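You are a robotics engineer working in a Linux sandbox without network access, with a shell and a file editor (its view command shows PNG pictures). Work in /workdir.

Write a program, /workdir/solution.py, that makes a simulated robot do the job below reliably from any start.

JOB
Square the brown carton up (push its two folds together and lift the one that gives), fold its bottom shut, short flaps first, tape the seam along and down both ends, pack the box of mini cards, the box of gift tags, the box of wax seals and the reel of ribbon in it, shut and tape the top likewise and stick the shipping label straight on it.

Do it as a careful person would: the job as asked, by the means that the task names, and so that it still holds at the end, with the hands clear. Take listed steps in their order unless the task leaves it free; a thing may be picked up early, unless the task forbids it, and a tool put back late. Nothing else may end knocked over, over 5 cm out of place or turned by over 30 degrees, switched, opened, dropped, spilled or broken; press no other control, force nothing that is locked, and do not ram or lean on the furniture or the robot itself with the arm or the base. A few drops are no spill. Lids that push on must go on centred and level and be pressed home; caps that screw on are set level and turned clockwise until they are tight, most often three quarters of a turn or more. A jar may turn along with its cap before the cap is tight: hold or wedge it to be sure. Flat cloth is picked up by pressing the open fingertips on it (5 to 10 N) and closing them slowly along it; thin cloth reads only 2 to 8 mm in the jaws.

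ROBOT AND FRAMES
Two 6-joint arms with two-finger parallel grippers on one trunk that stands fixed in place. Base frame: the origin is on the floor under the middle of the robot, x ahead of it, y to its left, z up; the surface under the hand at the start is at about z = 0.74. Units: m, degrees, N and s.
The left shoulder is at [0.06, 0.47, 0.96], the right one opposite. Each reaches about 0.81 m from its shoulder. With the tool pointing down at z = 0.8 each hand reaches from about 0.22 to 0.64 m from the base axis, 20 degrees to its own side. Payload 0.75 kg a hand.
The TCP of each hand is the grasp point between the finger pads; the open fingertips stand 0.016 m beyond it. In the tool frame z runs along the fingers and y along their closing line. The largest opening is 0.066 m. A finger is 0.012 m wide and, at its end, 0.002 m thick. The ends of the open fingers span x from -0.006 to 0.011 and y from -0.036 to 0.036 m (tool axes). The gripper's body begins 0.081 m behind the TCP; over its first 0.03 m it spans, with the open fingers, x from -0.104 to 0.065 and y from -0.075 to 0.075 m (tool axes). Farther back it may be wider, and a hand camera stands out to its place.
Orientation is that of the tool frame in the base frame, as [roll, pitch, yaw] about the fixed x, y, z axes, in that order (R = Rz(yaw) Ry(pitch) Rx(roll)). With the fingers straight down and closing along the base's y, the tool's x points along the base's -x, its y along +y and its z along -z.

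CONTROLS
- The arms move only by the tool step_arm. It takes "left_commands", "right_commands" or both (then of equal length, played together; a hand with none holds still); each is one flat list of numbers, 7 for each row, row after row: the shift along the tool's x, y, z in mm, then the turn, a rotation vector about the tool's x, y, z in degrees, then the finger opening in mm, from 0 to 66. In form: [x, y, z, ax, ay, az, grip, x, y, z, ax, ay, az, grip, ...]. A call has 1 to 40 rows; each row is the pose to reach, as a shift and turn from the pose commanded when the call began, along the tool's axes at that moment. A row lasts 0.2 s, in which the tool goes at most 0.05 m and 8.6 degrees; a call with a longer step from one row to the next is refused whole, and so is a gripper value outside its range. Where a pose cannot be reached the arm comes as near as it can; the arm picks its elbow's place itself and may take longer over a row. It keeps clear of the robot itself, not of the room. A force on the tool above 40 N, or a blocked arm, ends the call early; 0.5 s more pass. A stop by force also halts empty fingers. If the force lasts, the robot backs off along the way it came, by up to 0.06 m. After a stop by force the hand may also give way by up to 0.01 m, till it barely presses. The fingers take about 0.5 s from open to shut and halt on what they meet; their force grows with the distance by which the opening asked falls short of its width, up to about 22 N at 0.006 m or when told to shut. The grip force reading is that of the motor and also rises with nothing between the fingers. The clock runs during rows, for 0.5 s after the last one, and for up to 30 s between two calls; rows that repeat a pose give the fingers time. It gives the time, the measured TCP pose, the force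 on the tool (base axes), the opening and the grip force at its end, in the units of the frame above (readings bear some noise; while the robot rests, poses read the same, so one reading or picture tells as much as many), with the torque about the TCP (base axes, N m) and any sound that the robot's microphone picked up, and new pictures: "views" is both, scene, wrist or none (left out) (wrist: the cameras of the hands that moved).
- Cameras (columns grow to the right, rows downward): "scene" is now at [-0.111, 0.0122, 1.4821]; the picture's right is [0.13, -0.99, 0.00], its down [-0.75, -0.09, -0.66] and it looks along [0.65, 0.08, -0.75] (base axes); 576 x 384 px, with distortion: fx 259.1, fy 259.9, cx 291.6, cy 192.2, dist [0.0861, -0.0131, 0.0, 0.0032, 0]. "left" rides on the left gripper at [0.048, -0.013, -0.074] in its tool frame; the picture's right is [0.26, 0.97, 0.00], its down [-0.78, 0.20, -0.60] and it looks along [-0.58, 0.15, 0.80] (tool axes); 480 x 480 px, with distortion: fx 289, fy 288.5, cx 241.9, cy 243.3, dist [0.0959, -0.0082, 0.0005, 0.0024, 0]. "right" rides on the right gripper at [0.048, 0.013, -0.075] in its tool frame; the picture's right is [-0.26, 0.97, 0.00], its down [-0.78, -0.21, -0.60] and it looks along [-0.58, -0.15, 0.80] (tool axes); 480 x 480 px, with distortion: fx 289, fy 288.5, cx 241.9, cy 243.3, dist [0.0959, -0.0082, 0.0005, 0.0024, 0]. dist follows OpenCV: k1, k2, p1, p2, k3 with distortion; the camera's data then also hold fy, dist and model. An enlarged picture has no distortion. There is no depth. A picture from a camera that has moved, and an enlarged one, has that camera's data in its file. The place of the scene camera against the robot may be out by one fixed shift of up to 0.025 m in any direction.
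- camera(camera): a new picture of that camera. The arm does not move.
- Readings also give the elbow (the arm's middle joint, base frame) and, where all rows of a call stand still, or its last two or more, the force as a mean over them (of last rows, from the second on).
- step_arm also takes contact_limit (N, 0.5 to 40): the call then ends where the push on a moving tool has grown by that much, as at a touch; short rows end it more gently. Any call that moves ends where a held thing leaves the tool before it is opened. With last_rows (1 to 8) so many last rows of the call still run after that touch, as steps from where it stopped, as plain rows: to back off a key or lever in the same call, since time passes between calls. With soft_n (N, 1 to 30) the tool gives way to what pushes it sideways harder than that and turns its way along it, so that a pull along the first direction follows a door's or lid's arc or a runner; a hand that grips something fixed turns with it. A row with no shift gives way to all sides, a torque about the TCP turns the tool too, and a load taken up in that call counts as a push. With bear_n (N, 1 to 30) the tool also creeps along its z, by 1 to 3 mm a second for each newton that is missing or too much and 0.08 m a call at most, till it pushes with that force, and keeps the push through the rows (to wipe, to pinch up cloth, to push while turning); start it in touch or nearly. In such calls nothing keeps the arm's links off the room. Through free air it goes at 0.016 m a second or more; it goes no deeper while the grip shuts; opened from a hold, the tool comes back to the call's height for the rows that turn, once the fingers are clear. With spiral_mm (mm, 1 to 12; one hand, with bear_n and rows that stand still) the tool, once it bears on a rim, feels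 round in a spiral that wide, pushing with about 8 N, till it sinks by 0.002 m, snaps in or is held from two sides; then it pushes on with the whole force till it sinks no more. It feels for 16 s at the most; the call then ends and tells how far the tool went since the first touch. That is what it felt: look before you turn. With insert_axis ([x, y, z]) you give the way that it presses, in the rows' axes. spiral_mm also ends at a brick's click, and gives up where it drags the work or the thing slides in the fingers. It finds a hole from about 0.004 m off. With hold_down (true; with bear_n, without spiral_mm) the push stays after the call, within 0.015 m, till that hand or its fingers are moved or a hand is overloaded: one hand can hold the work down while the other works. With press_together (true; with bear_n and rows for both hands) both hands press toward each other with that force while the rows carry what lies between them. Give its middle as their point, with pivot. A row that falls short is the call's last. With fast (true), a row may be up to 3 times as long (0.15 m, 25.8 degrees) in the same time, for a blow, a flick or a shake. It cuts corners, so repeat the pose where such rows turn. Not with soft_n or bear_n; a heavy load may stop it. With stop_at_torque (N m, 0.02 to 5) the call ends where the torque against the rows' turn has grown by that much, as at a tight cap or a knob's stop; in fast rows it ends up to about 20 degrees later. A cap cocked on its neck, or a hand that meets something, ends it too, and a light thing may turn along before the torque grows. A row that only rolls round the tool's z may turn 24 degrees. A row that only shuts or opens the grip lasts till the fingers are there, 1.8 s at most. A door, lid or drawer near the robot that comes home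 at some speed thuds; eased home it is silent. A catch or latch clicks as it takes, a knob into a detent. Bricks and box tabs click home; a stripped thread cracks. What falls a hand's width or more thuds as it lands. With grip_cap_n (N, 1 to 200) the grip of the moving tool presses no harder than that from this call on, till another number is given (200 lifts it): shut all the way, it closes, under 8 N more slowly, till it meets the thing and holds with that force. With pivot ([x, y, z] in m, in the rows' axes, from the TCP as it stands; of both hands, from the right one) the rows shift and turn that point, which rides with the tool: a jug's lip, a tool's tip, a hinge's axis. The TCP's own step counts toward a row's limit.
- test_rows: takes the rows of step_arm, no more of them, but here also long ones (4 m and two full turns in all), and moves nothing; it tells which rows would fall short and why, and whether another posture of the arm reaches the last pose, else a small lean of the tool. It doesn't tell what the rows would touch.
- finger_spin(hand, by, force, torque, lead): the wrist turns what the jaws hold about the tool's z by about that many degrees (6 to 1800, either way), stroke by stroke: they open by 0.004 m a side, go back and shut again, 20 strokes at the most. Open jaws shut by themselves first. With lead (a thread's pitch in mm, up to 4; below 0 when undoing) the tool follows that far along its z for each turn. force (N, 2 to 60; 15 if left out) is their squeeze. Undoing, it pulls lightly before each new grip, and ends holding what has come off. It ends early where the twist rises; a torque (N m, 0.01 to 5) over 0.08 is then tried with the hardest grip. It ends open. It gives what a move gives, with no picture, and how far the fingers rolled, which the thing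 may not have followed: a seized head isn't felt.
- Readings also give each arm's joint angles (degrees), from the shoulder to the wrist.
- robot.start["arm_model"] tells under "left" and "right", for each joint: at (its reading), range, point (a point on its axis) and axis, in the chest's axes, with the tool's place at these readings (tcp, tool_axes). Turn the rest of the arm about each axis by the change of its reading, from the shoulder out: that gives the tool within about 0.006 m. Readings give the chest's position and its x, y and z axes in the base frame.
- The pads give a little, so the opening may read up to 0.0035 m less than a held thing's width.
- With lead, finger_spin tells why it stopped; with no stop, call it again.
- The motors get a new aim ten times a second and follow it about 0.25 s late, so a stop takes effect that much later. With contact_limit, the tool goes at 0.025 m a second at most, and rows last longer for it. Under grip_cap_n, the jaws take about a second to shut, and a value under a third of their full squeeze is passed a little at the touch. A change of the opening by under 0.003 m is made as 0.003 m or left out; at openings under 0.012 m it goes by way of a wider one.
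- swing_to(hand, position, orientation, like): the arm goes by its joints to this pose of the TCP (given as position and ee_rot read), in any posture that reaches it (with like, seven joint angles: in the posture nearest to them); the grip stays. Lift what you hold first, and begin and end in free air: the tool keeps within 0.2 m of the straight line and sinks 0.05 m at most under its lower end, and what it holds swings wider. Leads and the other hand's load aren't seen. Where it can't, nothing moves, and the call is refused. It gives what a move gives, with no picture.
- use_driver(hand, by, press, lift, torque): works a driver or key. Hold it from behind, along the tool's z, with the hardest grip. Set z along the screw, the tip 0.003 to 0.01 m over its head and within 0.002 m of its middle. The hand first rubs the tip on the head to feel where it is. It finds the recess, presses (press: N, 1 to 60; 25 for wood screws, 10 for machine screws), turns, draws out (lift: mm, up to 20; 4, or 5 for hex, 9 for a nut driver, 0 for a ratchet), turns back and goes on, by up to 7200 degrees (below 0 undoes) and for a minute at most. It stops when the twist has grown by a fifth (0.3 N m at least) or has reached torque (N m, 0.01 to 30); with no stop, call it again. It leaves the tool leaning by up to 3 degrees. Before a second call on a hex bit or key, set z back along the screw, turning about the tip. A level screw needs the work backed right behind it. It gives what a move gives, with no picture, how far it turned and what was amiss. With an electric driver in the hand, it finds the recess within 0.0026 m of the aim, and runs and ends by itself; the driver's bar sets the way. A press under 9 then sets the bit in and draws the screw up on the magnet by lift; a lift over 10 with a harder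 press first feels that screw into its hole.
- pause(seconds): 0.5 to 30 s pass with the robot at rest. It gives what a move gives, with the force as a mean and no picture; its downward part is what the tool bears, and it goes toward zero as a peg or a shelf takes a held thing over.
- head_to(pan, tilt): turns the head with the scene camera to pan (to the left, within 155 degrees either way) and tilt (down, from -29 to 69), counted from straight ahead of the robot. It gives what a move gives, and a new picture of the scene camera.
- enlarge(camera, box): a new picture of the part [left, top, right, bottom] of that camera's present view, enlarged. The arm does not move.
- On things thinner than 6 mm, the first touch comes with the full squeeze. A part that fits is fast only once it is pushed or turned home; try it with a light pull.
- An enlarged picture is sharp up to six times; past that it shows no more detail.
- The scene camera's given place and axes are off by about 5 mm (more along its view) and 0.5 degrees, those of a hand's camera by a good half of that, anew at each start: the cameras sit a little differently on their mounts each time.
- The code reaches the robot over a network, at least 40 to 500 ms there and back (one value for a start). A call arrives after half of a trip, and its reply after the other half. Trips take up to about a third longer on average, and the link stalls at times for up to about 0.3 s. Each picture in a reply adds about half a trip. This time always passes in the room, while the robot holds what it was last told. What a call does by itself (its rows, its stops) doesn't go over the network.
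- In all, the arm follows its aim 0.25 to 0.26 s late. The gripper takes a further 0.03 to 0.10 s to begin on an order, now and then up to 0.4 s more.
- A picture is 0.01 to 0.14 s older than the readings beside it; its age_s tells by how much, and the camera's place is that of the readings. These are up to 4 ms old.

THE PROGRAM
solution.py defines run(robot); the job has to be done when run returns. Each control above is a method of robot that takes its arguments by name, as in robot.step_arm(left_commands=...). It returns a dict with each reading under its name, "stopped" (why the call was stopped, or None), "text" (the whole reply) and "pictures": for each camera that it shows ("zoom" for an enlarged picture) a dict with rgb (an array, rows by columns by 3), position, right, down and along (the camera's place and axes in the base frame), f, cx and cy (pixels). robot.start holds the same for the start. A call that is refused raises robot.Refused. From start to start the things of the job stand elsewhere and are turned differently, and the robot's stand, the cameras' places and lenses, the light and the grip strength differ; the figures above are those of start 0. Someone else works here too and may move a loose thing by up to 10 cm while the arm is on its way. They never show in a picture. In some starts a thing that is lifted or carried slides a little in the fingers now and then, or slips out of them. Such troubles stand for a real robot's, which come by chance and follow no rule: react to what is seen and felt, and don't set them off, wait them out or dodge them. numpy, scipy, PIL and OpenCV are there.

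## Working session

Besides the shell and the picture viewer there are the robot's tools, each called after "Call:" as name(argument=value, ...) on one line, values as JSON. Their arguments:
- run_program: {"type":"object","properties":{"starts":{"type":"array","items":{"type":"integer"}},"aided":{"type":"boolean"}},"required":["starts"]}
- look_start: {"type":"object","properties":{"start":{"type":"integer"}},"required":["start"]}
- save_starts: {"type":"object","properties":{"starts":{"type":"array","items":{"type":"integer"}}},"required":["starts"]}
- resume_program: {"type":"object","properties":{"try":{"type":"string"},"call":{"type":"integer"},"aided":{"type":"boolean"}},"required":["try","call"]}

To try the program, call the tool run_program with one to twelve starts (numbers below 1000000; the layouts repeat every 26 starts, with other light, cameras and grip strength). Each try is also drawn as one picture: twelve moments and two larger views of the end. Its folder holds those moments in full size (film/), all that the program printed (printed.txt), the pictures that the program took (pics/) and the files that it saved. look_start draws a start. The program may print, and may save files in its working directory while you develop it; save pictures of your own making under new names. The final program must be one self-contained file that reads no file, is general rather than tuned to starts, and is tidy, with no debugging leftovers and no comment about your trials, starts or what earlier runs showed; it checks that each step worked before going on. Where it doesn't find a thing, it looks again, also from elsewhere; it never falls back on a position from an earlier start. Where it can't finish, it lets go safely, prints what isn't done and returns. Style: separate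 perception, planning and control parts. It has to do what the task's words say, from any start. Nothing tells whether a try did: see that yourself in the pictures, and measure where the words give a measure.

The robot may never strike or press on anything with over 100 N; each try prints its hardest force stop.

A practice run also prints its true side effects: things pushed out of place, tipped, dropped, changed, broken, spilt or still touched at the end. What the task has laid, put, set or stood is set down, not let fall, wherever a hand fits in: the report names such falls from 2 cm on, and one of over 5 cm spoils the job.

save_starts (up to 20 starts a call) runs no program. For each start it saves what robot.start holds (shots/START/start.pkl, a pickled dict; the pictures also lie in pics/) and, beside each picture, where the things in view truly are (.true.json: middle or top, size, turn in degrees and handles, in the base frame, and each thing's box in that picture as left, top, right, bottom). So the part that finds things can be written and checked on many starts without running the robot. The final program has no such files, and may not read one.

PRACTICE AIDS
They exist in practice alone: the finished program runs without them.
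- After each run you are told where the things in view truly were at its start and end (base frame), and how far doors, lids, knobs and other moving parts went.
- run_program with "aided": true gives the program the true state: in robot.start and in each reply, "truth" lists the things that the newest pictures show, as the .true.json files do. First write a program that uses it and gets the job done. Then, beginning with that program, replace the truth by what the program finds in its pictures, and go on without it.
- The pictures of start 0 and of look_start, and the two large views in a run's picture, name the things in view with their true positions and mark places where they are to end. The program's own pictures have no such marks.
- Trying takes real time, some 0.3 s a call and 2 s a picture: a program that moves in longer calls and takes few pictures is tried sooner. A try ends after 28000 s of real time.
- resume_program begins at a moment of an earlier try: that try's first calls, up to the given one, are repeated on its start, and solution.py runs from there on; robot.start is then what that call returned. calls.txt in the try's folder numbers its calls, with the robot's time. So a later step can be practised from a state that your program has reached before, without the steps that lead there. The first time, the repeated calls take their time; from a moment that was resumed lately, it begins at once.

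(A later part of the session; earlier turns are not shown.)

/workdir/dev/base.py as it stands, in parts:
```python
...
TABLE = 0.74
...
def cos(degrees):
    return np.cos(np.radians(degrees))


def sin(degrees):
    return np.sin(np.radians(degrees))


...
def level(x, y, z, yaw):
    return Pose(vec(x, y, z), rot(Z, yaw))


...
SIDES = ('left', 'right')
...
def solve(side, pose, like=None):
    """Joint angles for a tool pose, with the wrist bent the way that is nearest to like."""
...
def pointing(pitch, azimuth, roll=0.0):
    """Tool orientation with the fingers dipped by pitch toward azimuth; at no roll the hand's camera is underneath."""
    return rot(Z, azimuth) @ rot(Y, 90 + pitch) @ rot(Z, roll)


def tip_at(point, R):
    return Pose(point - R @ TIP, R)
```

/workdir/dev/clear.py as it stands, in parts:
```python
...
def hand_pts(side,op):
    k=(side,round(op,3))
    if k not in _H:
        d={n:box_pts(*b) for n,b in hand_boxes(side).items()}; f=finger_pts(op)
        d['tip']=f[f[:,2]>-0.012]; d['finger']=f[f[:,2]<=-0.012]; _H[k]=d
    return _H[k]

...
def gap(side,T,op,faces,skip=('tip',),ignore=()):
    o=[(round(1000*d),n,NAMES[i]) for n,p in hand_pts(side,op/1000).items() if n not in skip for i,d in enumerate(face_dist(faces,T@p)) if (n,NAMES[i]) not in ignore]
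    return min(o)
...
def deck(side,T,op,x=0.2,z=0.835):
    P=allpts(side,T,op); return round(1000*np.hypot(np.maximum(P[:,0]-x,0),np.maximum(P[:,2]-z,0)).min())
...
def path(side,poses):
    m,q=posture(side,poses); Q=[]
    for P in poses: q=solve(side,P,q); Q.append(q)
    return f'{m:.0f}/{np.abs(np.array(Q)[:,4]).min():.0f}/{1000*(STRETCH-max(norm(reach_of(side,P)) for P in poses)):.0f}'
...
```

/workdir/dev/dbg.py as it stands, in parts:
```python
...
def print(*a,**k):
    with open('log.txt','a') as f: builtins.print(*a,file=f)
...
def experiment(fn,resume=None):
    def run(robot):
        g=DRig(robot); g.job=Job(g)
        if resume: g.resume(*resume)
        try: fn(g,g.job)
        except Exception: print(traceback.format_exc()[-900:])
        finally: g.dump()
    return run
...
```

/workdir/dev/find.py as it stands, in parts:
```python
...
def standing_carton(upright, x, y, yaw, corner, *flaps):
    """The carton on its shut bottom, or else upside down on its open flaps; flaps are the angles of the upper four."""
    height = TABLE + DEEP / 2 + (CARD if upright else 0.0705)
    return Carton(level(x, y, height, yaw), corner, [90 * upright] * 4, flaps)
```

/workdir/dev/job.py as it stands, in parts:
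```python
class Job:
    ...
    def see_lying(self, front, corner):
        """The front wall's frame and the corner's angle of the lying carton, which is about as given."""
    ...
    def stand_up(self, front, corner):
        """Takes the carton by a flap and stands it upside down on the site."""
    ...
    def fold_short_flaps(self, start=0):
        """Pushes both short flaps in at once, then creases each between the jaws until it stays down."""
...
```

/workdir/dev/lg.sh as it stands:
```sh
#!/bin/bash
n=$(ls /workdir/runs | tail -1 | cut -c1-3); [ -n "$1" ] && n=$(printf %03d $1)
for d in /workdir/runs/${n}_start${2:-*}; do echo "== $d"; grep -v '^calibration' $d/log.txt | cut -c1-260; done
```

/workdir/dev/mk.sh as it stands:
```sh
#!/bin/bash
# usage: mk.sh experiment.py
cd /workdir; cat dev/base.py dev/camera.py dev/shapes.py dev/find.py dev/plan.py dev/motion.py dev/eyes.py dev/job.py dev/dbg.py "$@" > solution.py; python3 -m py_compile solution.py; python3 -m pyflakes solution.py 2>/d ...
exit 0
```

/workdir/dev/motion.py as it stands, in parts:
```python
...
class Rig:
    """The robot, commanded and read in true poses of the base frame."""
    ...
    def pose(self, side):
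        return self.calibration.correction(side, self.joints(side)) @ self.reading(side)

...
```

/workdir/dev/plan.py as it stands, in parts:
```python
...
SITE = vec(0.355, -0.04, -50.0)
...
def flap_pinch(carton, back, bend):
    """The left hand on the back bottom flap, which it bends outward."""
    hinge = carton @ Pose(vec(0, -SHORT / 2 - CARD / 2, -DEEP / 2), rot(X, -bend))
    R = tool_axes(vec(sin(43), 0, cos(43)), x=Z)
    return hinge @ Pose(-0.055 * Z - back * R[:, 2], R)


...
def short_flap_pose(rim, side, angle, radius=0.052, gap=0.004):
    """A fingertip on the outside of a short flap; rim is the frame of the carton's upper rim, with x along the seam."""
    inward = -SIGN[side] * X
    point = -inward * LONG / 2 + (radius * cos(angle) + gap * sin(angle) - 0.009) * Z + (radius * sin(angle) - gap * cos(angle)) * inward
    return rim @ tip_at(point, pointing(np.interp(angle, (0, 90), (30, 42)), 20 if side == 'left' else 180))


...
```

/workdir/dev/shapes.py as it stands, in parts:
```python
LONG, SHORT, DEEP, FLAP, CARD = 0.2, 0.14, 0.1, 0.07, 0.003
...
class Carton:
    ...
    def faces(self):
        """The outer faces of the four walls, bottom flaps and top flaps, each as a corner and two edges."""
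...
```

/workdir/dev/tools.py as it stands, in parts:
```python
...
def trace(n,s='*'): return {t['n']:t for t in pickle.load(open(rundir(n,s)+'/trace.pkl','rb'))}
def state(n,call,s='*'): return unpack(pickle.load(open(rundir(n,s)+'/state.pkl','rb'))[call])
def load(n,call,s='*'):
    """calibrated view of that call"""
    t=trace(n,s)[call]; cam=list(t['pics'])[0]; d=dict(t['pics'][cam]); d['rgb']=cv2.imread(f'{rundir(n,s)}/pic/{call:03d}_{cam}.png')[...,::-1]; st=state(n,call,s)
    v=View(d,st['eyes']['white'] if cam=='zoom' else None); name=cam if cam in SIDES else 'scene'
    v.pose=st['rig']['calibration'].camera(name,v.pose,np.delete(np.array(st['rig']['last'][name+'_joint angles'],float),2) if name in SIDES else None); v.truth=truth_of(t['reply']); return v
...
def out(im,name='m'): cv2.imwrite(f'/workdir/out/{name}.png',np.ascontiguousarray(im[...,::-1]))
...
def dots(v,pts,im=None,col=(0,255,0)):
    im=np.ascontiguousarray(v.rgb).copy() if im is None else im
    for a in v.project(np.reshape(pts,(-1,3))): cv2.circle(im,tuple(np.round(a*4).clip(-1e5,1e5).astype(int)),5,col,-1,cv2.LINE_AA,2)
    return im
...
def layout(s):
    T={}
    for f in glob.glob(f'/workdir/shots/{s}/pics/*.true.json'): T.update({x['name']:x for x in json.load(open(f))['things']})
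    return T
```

View /workdir/out/m.png

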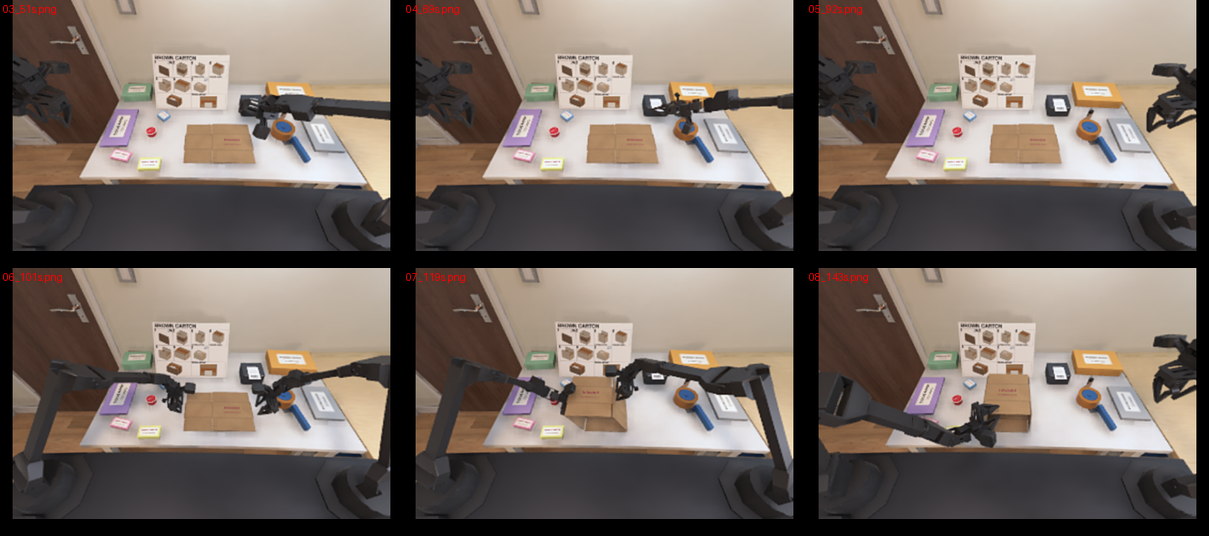

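```bash
cd /workdir && sed -i 's/tool_axes(vec(sin(43), 0, cos(43)), x=Z)/tool_axes(vec(sin(32), 0, cos(32)), x=Z)/; s/hinge = carton @ Pose(vec(0, -SHORT/hinge = carton @ Pose(vec(-0.015, -SHORT/; s/Pose(-0.055 \* Z - back/Pose(-0.057 * Z - back/' dev/plan.py
cat > exp/a6.py <<'E'
def main(g,J):
    front,c,_=J.see_lying(level(0.442,0.02,TABLE,-90),90)
    J.stand_up(front,c)
    J.fold_short_flaps()
run=experiment(main,('057_start16',83))
E
dev/mk.sh exp/a6.py
```

```text
(no output)
```

Call:
resume_program(try="057_start16", call=83, aided=true)

```text
start 16: the program ran to its end; ended at 192 s after 38 calls; force stops 0; side effects: order left is still touched; order left bottom is still touched; picture: runs/058_start16/film.png
truly, at the start (base frame, m): brown carton middle [0.44, 0.0, 0.741], turned -90.0 degrees; box of mini cards middle [0.299, 0.243, 0.757], turned -88.0 degrees; brown carton inside top [0.395, 0.0, 0.813], turned -90.0 degrees; box of gift tags middle [0.345, 0.384, 0.754], turned -103.0 degrees; box of wax seals middle [0.606, 0.231, 0.755], turned -131.0 degrees; reel of ribbon middle [0.492, 0.278, 0.754], turned -41.0 degrees; shipping label middle [0.648, -0.27, 0.815], turned -90.0 degrees; brown carton back bottom flap middle [0.355, -0.14, 0.75], turned to 0.0 degrees (shut 90.0, open 0.0); brown carton front bottom flap middle [0.355, 0.0, 0.741], turned to 0.0 degrees (shut 90.0, open 0.0); brown carton back wall middle [0.44, -0.14, 0.75], turned to 178.0 degrees (shut 90.0, open 0.0); brown carton left bottom flap middle [0.358, 0.03, 0.747], turned to 0.0 degrees (shut 90.0, open 0.0); brown carton left wall middle [0.44, 0.03, 0.747], turned to 2.0 degrees (shut 90.0, open 0.0); brown carton back top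 flap middle [0.525, -0.14, 0.75], turned to 0.0 degrees (shut 90.0, open 0.0); brown carton front top flap middle [0.525, 0.0, 0.741], turned to 0.0 degrees (shut 90.0, open 0.0); brown carton left top flap middle [0.522, 0.03, 0.747], turned to 0.0 degrees (shut 90.0, open 0.0); blue tape gun middle [0.474, -0.416, 0.769], turned 10.0 degrees
truly, at the end (base frame, m): brown carton middle [0.297, -0.092, 0.861], turned -49.0 degrees; box of mini cards middle [0.299, 0.243, 0.757], turned -88.0 degrees; brown carton inside top [0.351, -0.045, 0.905], turned -49.0 degrees; box of gift tags middle [0.345, 0.384, 0.754], turned -103.0 degrees; box of wax seals middle [0.606, 0.231, 0.755], turned -131.0 degrees; reel of ribbon middle [0.492, 0.278, 0.754], turned -41.0 degrees; shipping label middle [0.648, -0.27, 0.815], turned -90.0 degrees; brown carton left bottom flap middle [0.296, 0.018, 0.876], turned to 151.8 degrees (shut 90.0, open 0.0); brown carton left wall middle [0.285, 0.031, 0.861], turned to 89.0 degrees (shut 90.0, open 0.0); brown carton left top flap middle [0.285, 0.031, 0.779], turned to -0.0 degrees (shut 90.0, open 0.0); brown carton front bottom flap middle [0.297, -0.092, 0.946], turned to 0.2 degrees (shut 90.0, open 0.0); brown carton back wall middle [0.406, 0.0, 0.861], turned to 91.0 degrees (shut 90.0, open 0.0); brown carton back bottom flap middle [0.407, 0.001, 0.946], turned to -0.5 degrees (shut 90.0, open 0.0); brown carton front top flap middle [0.297, -0.091, 0.775], turned to 0.7 degrees (shut 90.0, open 0.0); brown carton right bottom flap middle [0.399, -0.1, 0.927], turned to 56.7 degrees (shut 90.0, open 0.0); brown carton back top flap middle [0.406, 0.0, 0.775], turned to 0.8 degrees (shut 90.0, open 0.0)
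truly, parts that move: brown carton back bottom flap turns from 90 (shut) to 0 (open) degrees: 0 at the start, -9.8 to 0.3 on the way, -0.5 at the end; brown carton front bottom flap turns from 90 (shut) to 0 (open) degrees: 0 at the start, -0.2 to 0.3 on the way, 0.2 at the end; brown carton back wall turns from 90 (shut) to 0 (open) degrees: 178 at the start, 45 to 178 on the way, 91 at the end; brown carton left bottom flap turns from 90 (shut) to 0 (open) degrees: 0 at the start, 0 to 151.8 on the way, 151.8 at the end; brown carton left wall turns from 90 (shut) to 0 (open) degrees: 2 at the start, 2 to 135 on the way, 89 at the end; brown carton back top flap turns from 90 (shut) to 0 (open) degrees: 0 at the start, 0 to 0.8 on the way, 0.8 at the end; brown carton front top flap turns from 90 (shut) to 0 (open) degrees: 0 at the start, 0 to 1.4 on the way, 0.7 at the end; brown carton left top flap turns from 90 (shut) to 0 (open) degrees: 0 at the start, 0 to 0 on the way, -0 at the end
```

```bash
cd /workdir && dev/lg.sh | cut -c1-170
```

```text
== /workdir/runs/058_start16
#84 lying [0.4427, 0.0207] [-90.0, 90.1] 0.82 TRUE 0.436 0.012 -90.6 90.5
#93 pinch l tip=[0.3517, 0.0285, 0.8962] err=[-0.1, -1.1, 1.5] rerr=[0.0, -0.4, -0.2] w=0.0021 gf=33.2 q=[72, 28, 122, -132, 55, 74]
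#101 standing [0.3601, -0.0407] [-49.9, 90.5, 0.4, 0.6, 0.7, 0.3] 0.86 TRUE 0.3509 -0.0464 -50.3 88.8
#108 short l tip=[0.3283, -0.0087, 0.9115] err=[-0.4, -5.2, 19.6] rerr=[-2.7, -0.7, -0.1] w=0.0 gf=26.2 q=[72, 21, 103, -66, 32, 94]
#108 short r tip=[0.3893, -0.078, 0.8962] err=[-2.2, -0.0, 4.3] rerr=[0.2, -0.4, 0.3] w=0.0 gf=25.9 q=[32, 38, 75, 45, 83, -111]
#109 standing [0.3607, -0.0435] [-49.3, 91.6, 1.7, 99.6, -0.9, 97.9] 0.56 TRUE 0.351 -0.0496 -49.9 88.3 lb=91.5 rb=110.5
#113 standing [0.3595, -0.0429] [-49.2, 92.1, -0.3, 57.8, -0.4, 46.3] 0.91 TRUE 0.3522 -0.0487 -49.9 88.1 lb=47.6 rb=56.9
#119 pliers l tip=[0.2923, 0.0177, 0.8769] err=[-0.6, 1.8, 5.4] rerr=[0.1, -0.0, -0.1] w=0.0458 gf=0.4 q=[62, 34, 72, 4, 73, -78]
  #121 step_arm stopped=stopped in row 2 (left hand): the held thing left the tool; the commanded pose is now the  []
^^^^^^^^^^^^^^^^^^^^^^^^^^^^^^^^^^^^^^^^^^^^^^^^^^^^^^^^^^^^^^^
  File "solution.py", line 756, in go
    self.play({s: [(w[i].toward(w[i + 1], t), self.grip[s] if grip is None else grip) for i, t in stops]
    ~~~~~~~~~^^^^^^^^^^^^^^^^^^^^^^^^^^^^^^^^^^^^^^^^^^^^^^^^^^^^^^^^^^^^^^^^^^^^^^^^^^^^^^^^^^^^^^^^^^^
               for s, w in ways.items()}, **options)
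               ^^^^^^^^^^^^^^^^^^^^^^^^^^^^^^^^^^^^^
  File "solution.py", line 1014, in play
    return super().play(tracks,**o)
           ~~~~~~~~~~~~^^^^^^^^^^^^
  File "solution.py", line 743, in play
    self.check(reply, tracks)
    ~~~~~~~~~~^^^^^^^^^^^^^^^
  File "solution.py", line 721, in check
    raise Trouble('an arm was stopped (%s)' % (reply['stopped'] or 'out of reach'))
<run_path>.Trouble: an arm was stopped (stopped in row 2 (left hand): the held thing left the tool; the commanded pose is now the measured one)

wall 75 s, sim 192.2 calls 121
```

```bash
cd /workdir && cat > /tmp/t2.py <<'E'
exec(open('/workdir/dev/clear.py').read())
rim_=level(*SITE[:2],0.9105,SITE[2])
for s in SIDES:
  for a in (45,75,90,105):
    F=standing_carton(False,*SITE,90,0,a,0,a).faces()
    print(s,a,gap(s,short_flap_pose(rim_,s,a),0,F),gap(s,short_flap_pose(rim_,s,a),0,F,skip=('tip','finger')))
T=trace(58); print(T[108]['reply']['left_force'],T[108]['reply']['text'][-300:])
E
python3 /tmp/t2.py; dev/mm.py 2 1.1 58 109 113; cat exp/e19.py
```

```text
left 45 (21, 'finger', 'topL') (28, 'rail', 'topB')
left 75 (4, 'rail', 'topB') (4, 'rail', 'topB')
left 90 (1, 'rail', 'topB') (1, 'rail', 'topB')
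left 105 (0, 'finger', 'topL') (0, 'rail', 'topB')
right 45 (25, 'finger', 'topR') (47, 'rail', 'topB')
right 75 (14, 'finger', 'topR') (20, 'rail', 'topB')
right 90 (8, 'finger', 'topR') (9, 'rail', 'topB')
right 105 (0, 'finger', 'topR') (6, 'rail', 'topB')
[-2.9, 3.3, 18.6] : [0.2571, -0.346, 1.159]
left joints allow a turn about the tool's z of: [270.0, -80.0]
right joints allow a turn about the tool's z of: [280.0, -60.0]
chest position: [-0.0002, 0.0003, 0.9599]
chest axes: [[1.0, 0.0, 0.0003], [0.0, 1.0, -0.0002], [-0.0003, 0.0002, 1.0]]
head pan, tilt: [0.1, 48.1]
/workdir/runs/058_start16 2 (1266, 422)
def main(g):
    g.head(0,42)
    C,w=true_carton(g); print(C,w)
    def look(tag): g.zoom(C.p+0.04*Z,0.36); g.parts(tag)
    SG=dict(left=-1,right=1); ex,ey,_=C.R.T
    for s in ('right','left'):
        o='left' if s=='right' else 'right'
        P=pm(o,(0.3,-0.35*SG[o],1.1)); g.swing(o,P,like=solve(o,P))
        C,w=true_carton(g); ex,ey,_=C.R.T
        H=C@vec(SG[s]*0.1,0,-0.047); i=-SG[s]*ex
        def at(inn,up,tilt=3):
            t=np.radians(tilt)
            return hand(H+inn*i+up*Z-0.012*ey,-Z*np.cos(t)-ey*np.sin(t),x=ey)
        P=at(0.012,0.1); print(solve(s,P).round()); g.swing(s,P,like=solve(s,P))
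        g.go(**{s:at(0.012,0.02)},grip=46)
        g.go(**{s:at(0.012,-0.036)},speed=0.05); g.show('down',[s]); look('down')
        for op in (22,15):
            g.play({s:[(at(op/2000-0.003,-0.036),op)]*3}); g.show(f'{op}',[s]); look(f'{op}')
        g.go(**{s:at(0.012,-0.036)},grip=46,rest=1)
        g.go(**{s:at(0.012,0.1)}); look('free')
run=experiment(main,('023_start16',87))
```

View /workdir/out/m.png

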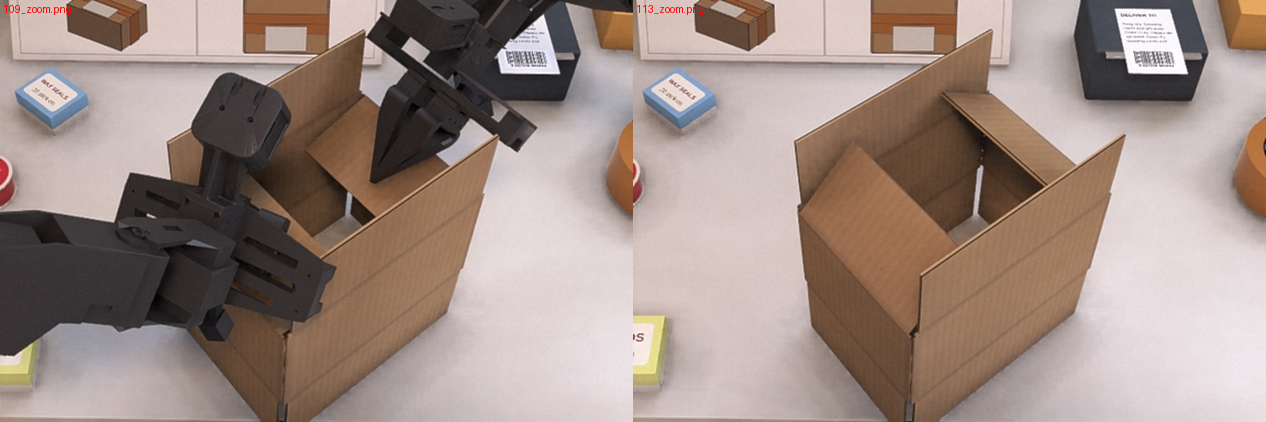

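```bash
cd /workdir && cat > /tmp/t2.py <<'E'
exec(open('/workdir/dev/clear.py').read())
v=load(58,109); st=state(58,109); g=Rig.__new__(Rig); g.__dict__.update(st['rig'])
im=None
for s in SIDES:
    T=g.pose(s); H=hand_pts(s,0.0)
    im=dots(v,T@np.array([[x,0,0.016] for x in (-0.004,0.009)]),im)
    im=dots(v,T@np.array([[x,y,z] for x in (-0.022,0.03) for y in (-.075,.075) for z in (-0.081,-0.103)]),im,(255,0,0))
out(cv2.resize(im,None,fx=1.5,fy=1.5))
for z in (0.9105,0.843):
  rim_=level(*SITE[:2],z,SITE[2])
  for turn in (10,0,-10):
   for p0,p1 in ((30,42),(30,34),(20,28)):
    def sp(angle,radius=0.052,gap=0.004):
        point = -X * LONG / 2 + (radius * cos(angle) + gap * sin(angle) - 0.009) * Z + (radius * sin(angle) - gap * cos(angle)) * X
        return rim_ @ tip_at(point, pointing(np.interp(angle, (0, 90), (p0, p1)), turn))
    F=standing_carton(z<0.9,*SITE,90,0,95,0,95).faces()
    print(z,turn,p0,p1,gap('left',sp(92),0,F,skip=('tip','finger')),gap('left',sp(92),0,F),path('left',[sp(a) for a in (0,30,60,92)]),deck('left',sp(0,gap=0.025),0),solve('left',sp(45)).round())
E
python3 /tmp/t2.py
```

```text
0.9105 10 30 42 (0, 'rail', 'topB') (0, 'rail', 'topB') 51/23/190 114 [ 71.  12. 113. -78.  25.  96.]
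0.9105 10 30 34 (4, 'rail', 'topB') (4, 'finger', 'topL') 51/25/211 114 [ 72.  12. 115. -92.  26. 111.]
0.9105 10 20 28 (11, 'rail', 'topB') (1, 'finger', 'topL') 50/30/224 94 [  73.   14.  119. -115.   33.  134.]
0.9105 0 30 42 (8, 'rail', 'topB') (8, 'finger', 'topL') 52/13/200 114 [ 67.  10. 115. -84.  13.  93.]
0.9105 0 30 34 (16, 'rail', 'topB') (4, 'finger', 'topL') 52/15/223 114 [  67.   10.  118. -110.   15.  120.]
0.9105 0 20 28 (23, 'rail', 'topB') (1, 'finger', 'topL') 46/23/237 94 [  68.   12.  123. -139.   25.  149.]
0.9105 -10 30 42 (0, 'rail', 'topF') (0, 'rail', 'topF') 50/3/204 114 [ 62.   9. 117. -88.   1.  89.]
0.9105 -10 30 34 (4, 'rail', 'topF') (4, 'finger', 'topL') 50/7/227 114 [  62.   10.  119. -167.    7.  168.]
0.9105 -10 20 28 (11, 'rail', 'topF') (1, 'finger', 'topL') 45/19/242 94 [  62.   11.  124. -175.   21.  176.]
0.843 10 30 42 (0, 'rail', 'topB') (0, 'rail', 'topB') 43/21/200 46 [  71.   21.  116. -103.   25.  124.]
0.843 10 30 34 (4, 'rail', 'topB') (4, 'finger', 'topL') 41/28/217 46 [  72.   21.  118. -114.   29.  136.]
0.843 10 20 28 (11, 'rail', 'topB') (1, 'finger', 'topL') 40/36/226 26 [  73.   24.  121. -129.   39.  151.]
0.843 0 30 42 (8, 'rail', 'topB') (8, 'finger', 'topL') 44/12/210 46 [  67.   19.  119. -128.   17.  139.]
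0.843 0 30 34 (16, 'rail', 'topB') (4, 'finger', 'topL') 43/22/229 46 [  67.   20.  121. -140.   23.  151.]
0.843 0 20 28 (23, 'rail', 'topB') (1, 'finger', 'topL') 41/32/239 26 [  68.   22.  124. -151.   35.  163.]
0.843 -10 30 42 (0, 'rail', 'topF') (0, 'rail', 'topF') 45/6/214 46 [  62.   18.  120. -173.   12.  174.]
0.843 -10 30 34 (4, 'rail', 'topF') (4, 'finger', 'topL') 43/19/233 46 [  62.   19.  122. -175.   19.  177.]
0.843 -10 20 28 (11, 'rail', 'topF') (1, 'finger', 'topL') 42/30/245 26 [  62.   22.  126. -177.   33.  178.]
```

View /workdir/out/m.png

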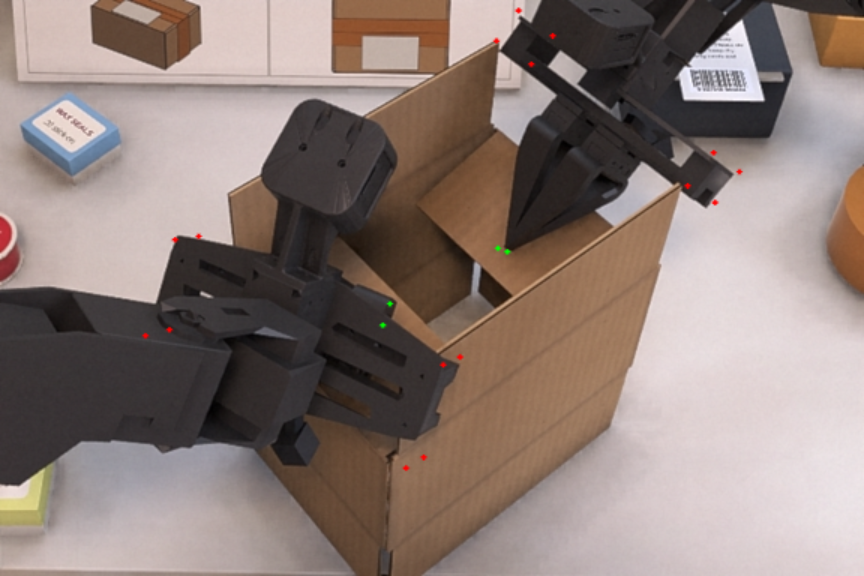

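```bash
cd /workdir && cat exp/e22.py exp/e23.py exp/e28.py exp/e29.py exp/e30.py; dev/lg.sh 33 | cut -c1-230 | tail -22; python3 - <<'E'
exec(open('/workdir/dev/tools.py').read())
for s in range(26):
    T=layout(s); g=T.get('blue tape gun'); print(s,g and (g['centre'][:2],g['yaw']),end='; ')
E
```

```text
def main(g):
    g.head(0,42)
    C,w=true_carton(g); print(C,w)
    def look(tag): g.zoom(C.p+0.04*Z,0.33); g.parts(tag)
    SG=dict(left=-1,right=1); ex,ey,_=C.R.T; more=dict(left=0,right=0.008)
    def at(s,x,h):
        H=C@vec(0,SG[s]*0.0715,-0.051)
        return tipat(s,H-SG[s]*ey*(x+more[s]-0.006)+(h+0.002)*Z,*dict(left=(56,-78,25),right=(35,40,-15))[s])
    for x,h in ((0.012,0.052),(0.03,0.046),(0.04,0.036),(0.043,0.02),(0.043,-0.006)):
        r=g.go(**{s:at(s,x,h) for s in SG},speed=0.05); g.show(f'{x} {h}'); look(f'{x} {h}')
        if r['stopped']: return
        for s in SG: more[s]+=0.7*((g.cmd[s].p-g.read(s).p)@(-SG[s]*ey)-(more[s]-(0.008 if s=='right' else 0)))
        print(more)
    g.go(**{s:[at(s,0.04,0.03),at(s,0.02,0.06),at(s,0,0.1).shifted(SG[s]*0.1*ex)] for s in SG}); look('free')
run=experiment(main,('031_start16',120))
def main(g):
    g.head(-15,42)
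    C,w=true_carton(g); print(C,w); ex,ey,_=C.R.T
    t=g.truth['blue tape gun']; G=Pose(t['centre'],rot(Z,t['yaw']))
    P=pm('right',G@vec(-0.102,-0.019,0.0),75,t['yaw'])
    g.swing('right',P.shifted(0.2*Z))
    W=C.p*vec(1,1,0)+0.83*Z-0.103*ex
    L=lambda p,az=-80: tipat('left',p,25,az)
    g.go(left=[L(W-0.08*ex+0.16*Z),L(W-0.03*ex)],grip=66)
    g.go(left=L(vec(0.36,-0.01,0.83),-75),speed=0.06)
    g.go(left=[L(vec(0.35,0.06,0.85),-75),L(vec(0.33,0.15,1.0),-75)])
    g.go(right=P.shifted(0.05*Z),grip=44); g.settle('right')
    g.go(right=P,speed=0.05); g.show('down',['right'])
    g.jaws('right',0); g.show('shut',['right']); g.cam('right'); gun_log(g,'shut')
    gx=G.R[:,0]
    g.go(right=[P.shifted(dz*Z+dx*gx) for dz,dx in ((0.08,0.01),(0.16,0.05),(0.22,0.08),(0.30,0.08))],speed=0.08); g.show('up',['right'])
    def look(tag): g.zoom(g.read('right').p-0.08*Z,0.45); gun_log(g,tag); G=g.read('right')@gun_in_tool(g); print('   xg',f3(G.R[:,0]),'zg',f3(G.R[:,2]))
    look('hang')
    p=vec(0.40,-0.33,1.13)
    g.go(right=pm('right',p,80,5)); 
    g.go(right=[pm('right',p,80,5,r) for r in (-60,-120,-175)],spin=40); g.show('rolled',['right']); look('rolled')
    for pitch in (55,30,45):
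        g.go(right=pm('right',p,pitch,5,-180),spin=20); g.show('pitch',['right']); look(f'pitch{pitch}')
    g.cam('right'); g.cam('scene'); g.parts()
run=experiment(main,('032_start16',133))
def main(g):
    g.head(-12,42)
    C,w=true_carton(g); ex,ey,_=C.R.T; m=-ex; az=bearing(m)
    g.go(left=g.cmd['left'].shifted(-0.05*m),right=g.cmd['right'].shifted(-0.04*m),speed=0.03); g.cam('scene')
    C,w=true_carton(g); print(C,w); ex,ey,_=C.R.T; m=-ex; az=bearing(m)
    GT=Pose(vec(-0.0842,0.0105,0.0644),tool_axes(vec(-0.652,0,-0.758),x=vec(-0.756,-0.075,0.651)))
    top=C.p+0.053*Z
    L=lambda s,h: tipat('left',top+s*m+h*Z,50,az+180)
    def look(tag,size=0.3,pic=True):
        if pic: g.zoom(top+0.02*Z+0.03*m,size)
        g.show(tag,['right'])
        C2,_=true_carton(g)
        G=g.read('right')@gun_in_tool(g); r=G@ROLLER-(C2.p+0.053*Z)
        print('   roller s,lat,h',f3([r@m,r@ey,r[2]]),'beta',round(np.degrees(np.arcsin(-G.R[:,0]@m)),1),'side',round(np.degrees(np.arcsin(G.R[2,2])),1),'carton moved',f3(C2.p-C.p))
    def T(s,h,beta=3): return gun_pose(top+s*m+h*Z+0.0*ey,az,beta)@GT.inv()
    g.go(right=T(-0.135,-0.04),speed=0.05); g.settle('right')
    g.go(right=T(-0.083,-0.04),speed=0.04,rest=1)
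    g.go(right=[T(-0.083,-0.005),T(-0.098,0.015),T(-0.098,0.028)],speed=0.04,rest=2); look('above')
    g.go(right=[T(-0.088,0.025),T(-0.088,0.0)],speed=0.04,rest=1)
    g.go(right=T(-0.06,0.0),speed=0.04); look('over')
    g.go(left=[L(0.0,0.04),L(0.1,0.04)],speed=0.08,grip=0)
    L2=lambda s,l,h: tipat('left',top+s*m+l*ey+h*Z,40,az-180+40)
    g.go(left=[L2(0.10,0.12,0.04),L2(0.02,0.12,0.04),L2(0.02,0.055,0.03)]); g.settle('left')
    g.go(left=L2(0.02,0.055,-0.008),speed=0.05); g.show('hold2',['left']); look('hold2')
    g.go(right=[T(0.03,0.002),T(0.09,0.002,25)],speed=0.04,spin=12); look('end')
    g.go(right=[T(0.112,0.002,27),T(0.124,-0.012,27),T(0.095,-0.018,27)],speed=0.03); look('edge')
    g.go(right=T(0.088,-0.055,27),speed=0.03); look('down')
    for b in (18,10,3):
        r=g.go(right=T(0.092,-0.052,b),speed=0.03,spin=10); look(f'tilt {b}')
        if 'snap' in r['text']: break
    g.go(right=[T(0.14,-0.045,b),T(0.15,0.05,3)],speed=0.05); look('away')
    L=g.cmd['left']; R=g.cmd['right']
    g.go(right=R.shifted(0.05*Z-0.3*m).turned(Z,-25),speed=0.1)
    g.go(left=[L.shifted(0.03*Z),L.shifted(0.05*Z+0.05*ey),L.shifted(0.1*Z+0.05*ey+0.2*m)],speed=0.1)
    g.zoom(top,0.25); g.parts()
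    g.swing('left',tipat('left',top+0.2*m+0.0*Z,35,az+180)); g.jaws('left',66); g.cam('left')
run=experiment(main,('034_start16',165))
def main(g):
    g.head(-12,42)
    C,w=true_carton(g); print(C,w); ex,ey,_=C.R.T; m=-ex; az=bearing(m)
    GT=Pose(vec(-0.0842,0.0105,0.0644),tool_axes(vec(-0.652,0,-0.758),x=vec(-0.756,-0.075,0.651)))
    top=C.p+0.053*Z
    def look(tag,size=0.3,pic=False):
        g.zoom(top+0.02*Z+0.05*m,size)
        g.show(tag,['right'])
        C2,_=true_carton(g)
        G=g.read('right')@gun_in_tool(g); r=G@ROLLER-(C2.p+0.053*Z)
        print('   roller s,lat,h',f3([r@m,r@ey,r[2]]),'beta',round(np.degrees(np.arcsin(-G.R[:,0]@m)),1),'side',round(np.degrees(np.arcsin(G.R[2,2])),1),'carton moved',f3(C2.p-C.p))
    def T(s,h,beta=3): return gun_pose(top+s*m+h*Z+0.0*ey,az,beta)@GT.inv()
    g.go(right=[T(-0.05,0.004),T(0.10,0.004)],speed=0.04); look('end')
    g.go(right=[T(0.125,0.010),T(0.138,0.008)],speed=0.04); look('past')
    g.go(right=T(0.136,0.0,24),speed=0.03,spin=12); look('lean')
    g.go(right=[T(0.13,-0.015,24),T(0.115,-0.025,24),T(0.09,-0.025,24)],speed=0.03,rest=1); look('wall')
    g.go(right=T(0.088,-0.055,24),speed=0.03); look('down')
    for b in (16,8,0):
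        r=g.go(right=T(0.092,-0.052,b),speed=0.03,spin=10); look(f'tilt {b}')
        if 'snap' in r['text']: break
    g.go(right=[T(0.14,-0.045,b),T(0.15,0.05,3)],speed=0.05); look('away')
    L=g.cmd['left']; R=g.cmd['right']
    g.go(right=R.shifted(0.05*Z-0.3*m).turned(Z,-25),speed=0.1)
    g.go(left=[L.shifted(0.03*Z),L.shifted(0.05*Z+0.05*ey),L.shifted(0.1*Z+0.05*ey+0.2*m)],speed=0.1)
    g.zoom(top,0.25); g.parts()
    g.swing('left',tipat('left',top+0.2*m+0.0*Z,35,az+180)); g.jaws('left',66); g.cam('left')
run=experiment(main,('041_start16',181))
def main(g):
    g.head(-8,42)
    C,w=true_carton(g); print(C,w); ex,ey,_=C.R.T; m=-ex; az=bearing(m)
    GT=Pose(vec(-0.0842,0.0105,0.0644),tool_axes(vec(-0.652,0,-0.758),x=vec(-0.756,-0.075,0.651)))
    top=C.p+0.053*Z
    def look(tag,size=0.2,pic=False):
        g.zoom(top+0.13*m,size)
        g.show(tag,['right'])
        C2,_=true_carton(g)
        G=g.read('right')@gun_in_tool(g); r=G@ROLLER-(C2.p+0.053*Z)
        print('   roller s,lat,h',f3([r@m,r@ey,r[2]]),'beta',round(np.degrees(np.arcsin(-G.R[:,0]@m)),1),'side',round(np.degrees(np.arcsin(G.R[2,2])),1),'carton moved',f3(C2.p-C.p))
    def T(s,h,beta=3): return gun_pose(top+s*m+h*Z+0.0*ey,az,beta)@GT.inv()
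    L=g.cmd['left']
    g.go(left=[L.shifted(0.03*Z),L.shifted(0.03*Z+0.05*ey),L.shifted(0.03*Z+0.05*ey+0.25*m)],speed=0.1)
    g.go(right=[T(0.125,0.014,0),T(0.175,0.016,-3)],speed=0.04); look('past')
    for s,h,b in ((0.172,-0.005,-8),(0.166,-0.02,-12),(0.16,-0.032,-16),(0.155,-0.04,-20)):
        r=g.go(right=T(s,h,b),speed=0.03,spin=10); look(f'tilt {b}')
        if 'snap' in r['text']: break
    g.go(right=[T(0.19,h,b),T(0.19,0.05,b)],speed=0.05); look('away')
    R=g.cmd['right']
    g.go(right=R.shifted(0.05*Z-0.3*m).turned(Z,-25),speed=0.1); look('clear')
    Lw=lambda s,h: tipat('left',top+s*m+h*Z,35,az+180)
    g.swing('left',Lw(0.2,0.03)); g.cam('left')
    g.go(left=[Lw(0.09,0.03),Lw(0.09,0.0),Lw(0.108,-0.005),Lw(0.10,-0.015),Lw(0.10,-0.05)],speed=0.04); look('wiped')
    g.go(left=Lw(0.22,-0.03),grip=66); look('wiped'); g.cam('left')
run=experiment(main,('042_start16',184))
== /workdir/runs/033_start16
P([ 0.3924 -0.0055  0.86  ] z[-0. -0. -1.] x[ 0.11  -0.994  0.   ]) 87.2
#141 t=191.2 down r p=[0.3754, -0.4523, 0.7673] err=[-1.4, 0.1, -1.7] rerr=[-0.0, 0.2, -0.1] F=[1.2, -0.1, 7.4] w=0.0441 gf=0.1 q=[2, 16, 139, 11, 10, -19]
#142 t=192.9 shut r p=[0.3753, -0.4519, 0.767] err=[-1.5, 0.5, -2.0] rerr=[-0.0, 0.2, 0.2] F=[-0.4, -0.4, 6.7] w=0.0226 gf=33.1 q=[2, 16, 139, 12, 10, -20]
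shut gun [0.474, -0.42, 0.769] 13.0 0 [[0.387, -0.458, 0.769]] in tool [-0.0999, 0.0139, 0.0243] [-0.0106, -0.0081, 0.0007]
#144 t=198.3 up r p=[0.46, -0.4377, 1.0589] err=[4.4, 0.8, -10.1] rerr=[-0.3, 1.0, 0.5] F=[1.9, 0.4, -11.8] w=0.0217 gf=32.5 q=[4, -1, 93, 2, 74, -7]
hang gun [0.505, -0.406, 0.96] 17.0 68 [[0.475, -0.434, 1.046]] in tool [-0.0246, 0.0232, 0.108] [-0.0118, 0.0009, 0.0162]
   xg [0.3607, 0.101, -0.9272] zg [0.9121, 0.1693, 0.3733]
#147 t=205.5 rolled r p=[0.4059, -0.3285, 1.124] err=[5.9, 1.5, -6.0] rerr=[-0.6, 0.3, -0.6] F=[-6.3, -1.7, -8.6] w=0.0217 gf=32.5 q=[24, -2, 81, -4, 92, -156]
rolled gun [0.408, -0.333, 1.009] 39.0 96 [[0.398, -0.323, 1.104]] in tool [-0.0173, 0.0051, 0.1137] [-0.0112, -0.0053, 0.0184]
   xg [0.1062, 0.0956, -0.9897] zg [-0.9943, 0.0101, -0.1057]
#149 t=207.8 pitch r p=[0.4026, -0.3287, 1.119] err=[2.6, 1.3, -11.0] rerr=[-0.8, 1.5, -0.3] F=[12.3, 6.9, 4.7] w=0.0217 gf=31.9 q=[30, -17, 103, -16, 64, -152]
pitch55 gun [0.45, -0.332, 1.018] 12.0 120 [[0.402, -0.324, 1.1]] in tool [-0.0164, 0.006, 0.1102] [-0.0106, -0.005, 0.0157]
   xg [0.4886, 0.1152, -0.8648] zg [-0.8637, -0.0762, -0.4982]
#151 t=210.6 pitch r p=[0.4035, -0.3298, 1.1184] err=[3.5, 0.2, -11.6] rerr=[-0.6, 1.2, -0.8] F=[10.7, 8.4, 2.2] w=0.0217 gf=33.1 q=[37, -27, 123, -47, 39, -123]
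pitch30 gun [0.459, -0.335, 1.023] 10.0 125 [[0.405, -0.327, 1.101]] in tool [-0.0532, 0.0084, 0.0965] [-0.014, -0.0028, 0.0105]
   xg [0.5545, 0.1152, -0.8242] zg [-0.8236, -0.0662, -0.5634]
#153 t=212.3 pitch r p=[0.4028, -0.3282, 1.1213] err=[2.8, 1.8, -8.7] rerr=[-0.4, 0.3, 0.0] F=[-9.6, -4.1, -12.6] w=0.0216 gf=33.4 q=[33, -22, 112, -25, 52, -144]
pitch45 gun [0.435, -0.333, 1.016] 16.0 111 [[0.401, -0.324, 1.104]] in tool [-0.0516, 0.007, 0.0971] [-0.0132, -0.0044, 0.0113]
   xg [0.3426, 0.104, -0.9337] zg [-0.9323, -0.0845, -0.3516]
 carton [0.336, -0.129, 0.86] -73.0 90 Bb=38.5 bw=92.8 fb=46.2 lb=96.0 lw=87.2 rb=92.1 rw=87.2
wall 52 s, sim 212.3
0 None; 1 ([0.433, -0.503], 9.0); 2 ([0.466, -0.328], 13.0); 3 None; 4 None; 5 ([0.411, -0.404], 1.0); 6 None; 7 ([0.414, -0.318], 2.0); 8 None; 9 None; 10 ([0.563, -0.315], 7.0); 11 ([0.41, -0.462], -2.0); 12 None; 13 None; 14 None; 15 None; 16 ([0.474, -0.416], 10.0); 17 ([0.451, -0.425], -8.0); 18 None; 19 None; 20 ([0.475, -0.35], 27.0); 21 None; 22 None; 23 None; 24 ([0.442, -0.483], 10.0); 25 None; 
```

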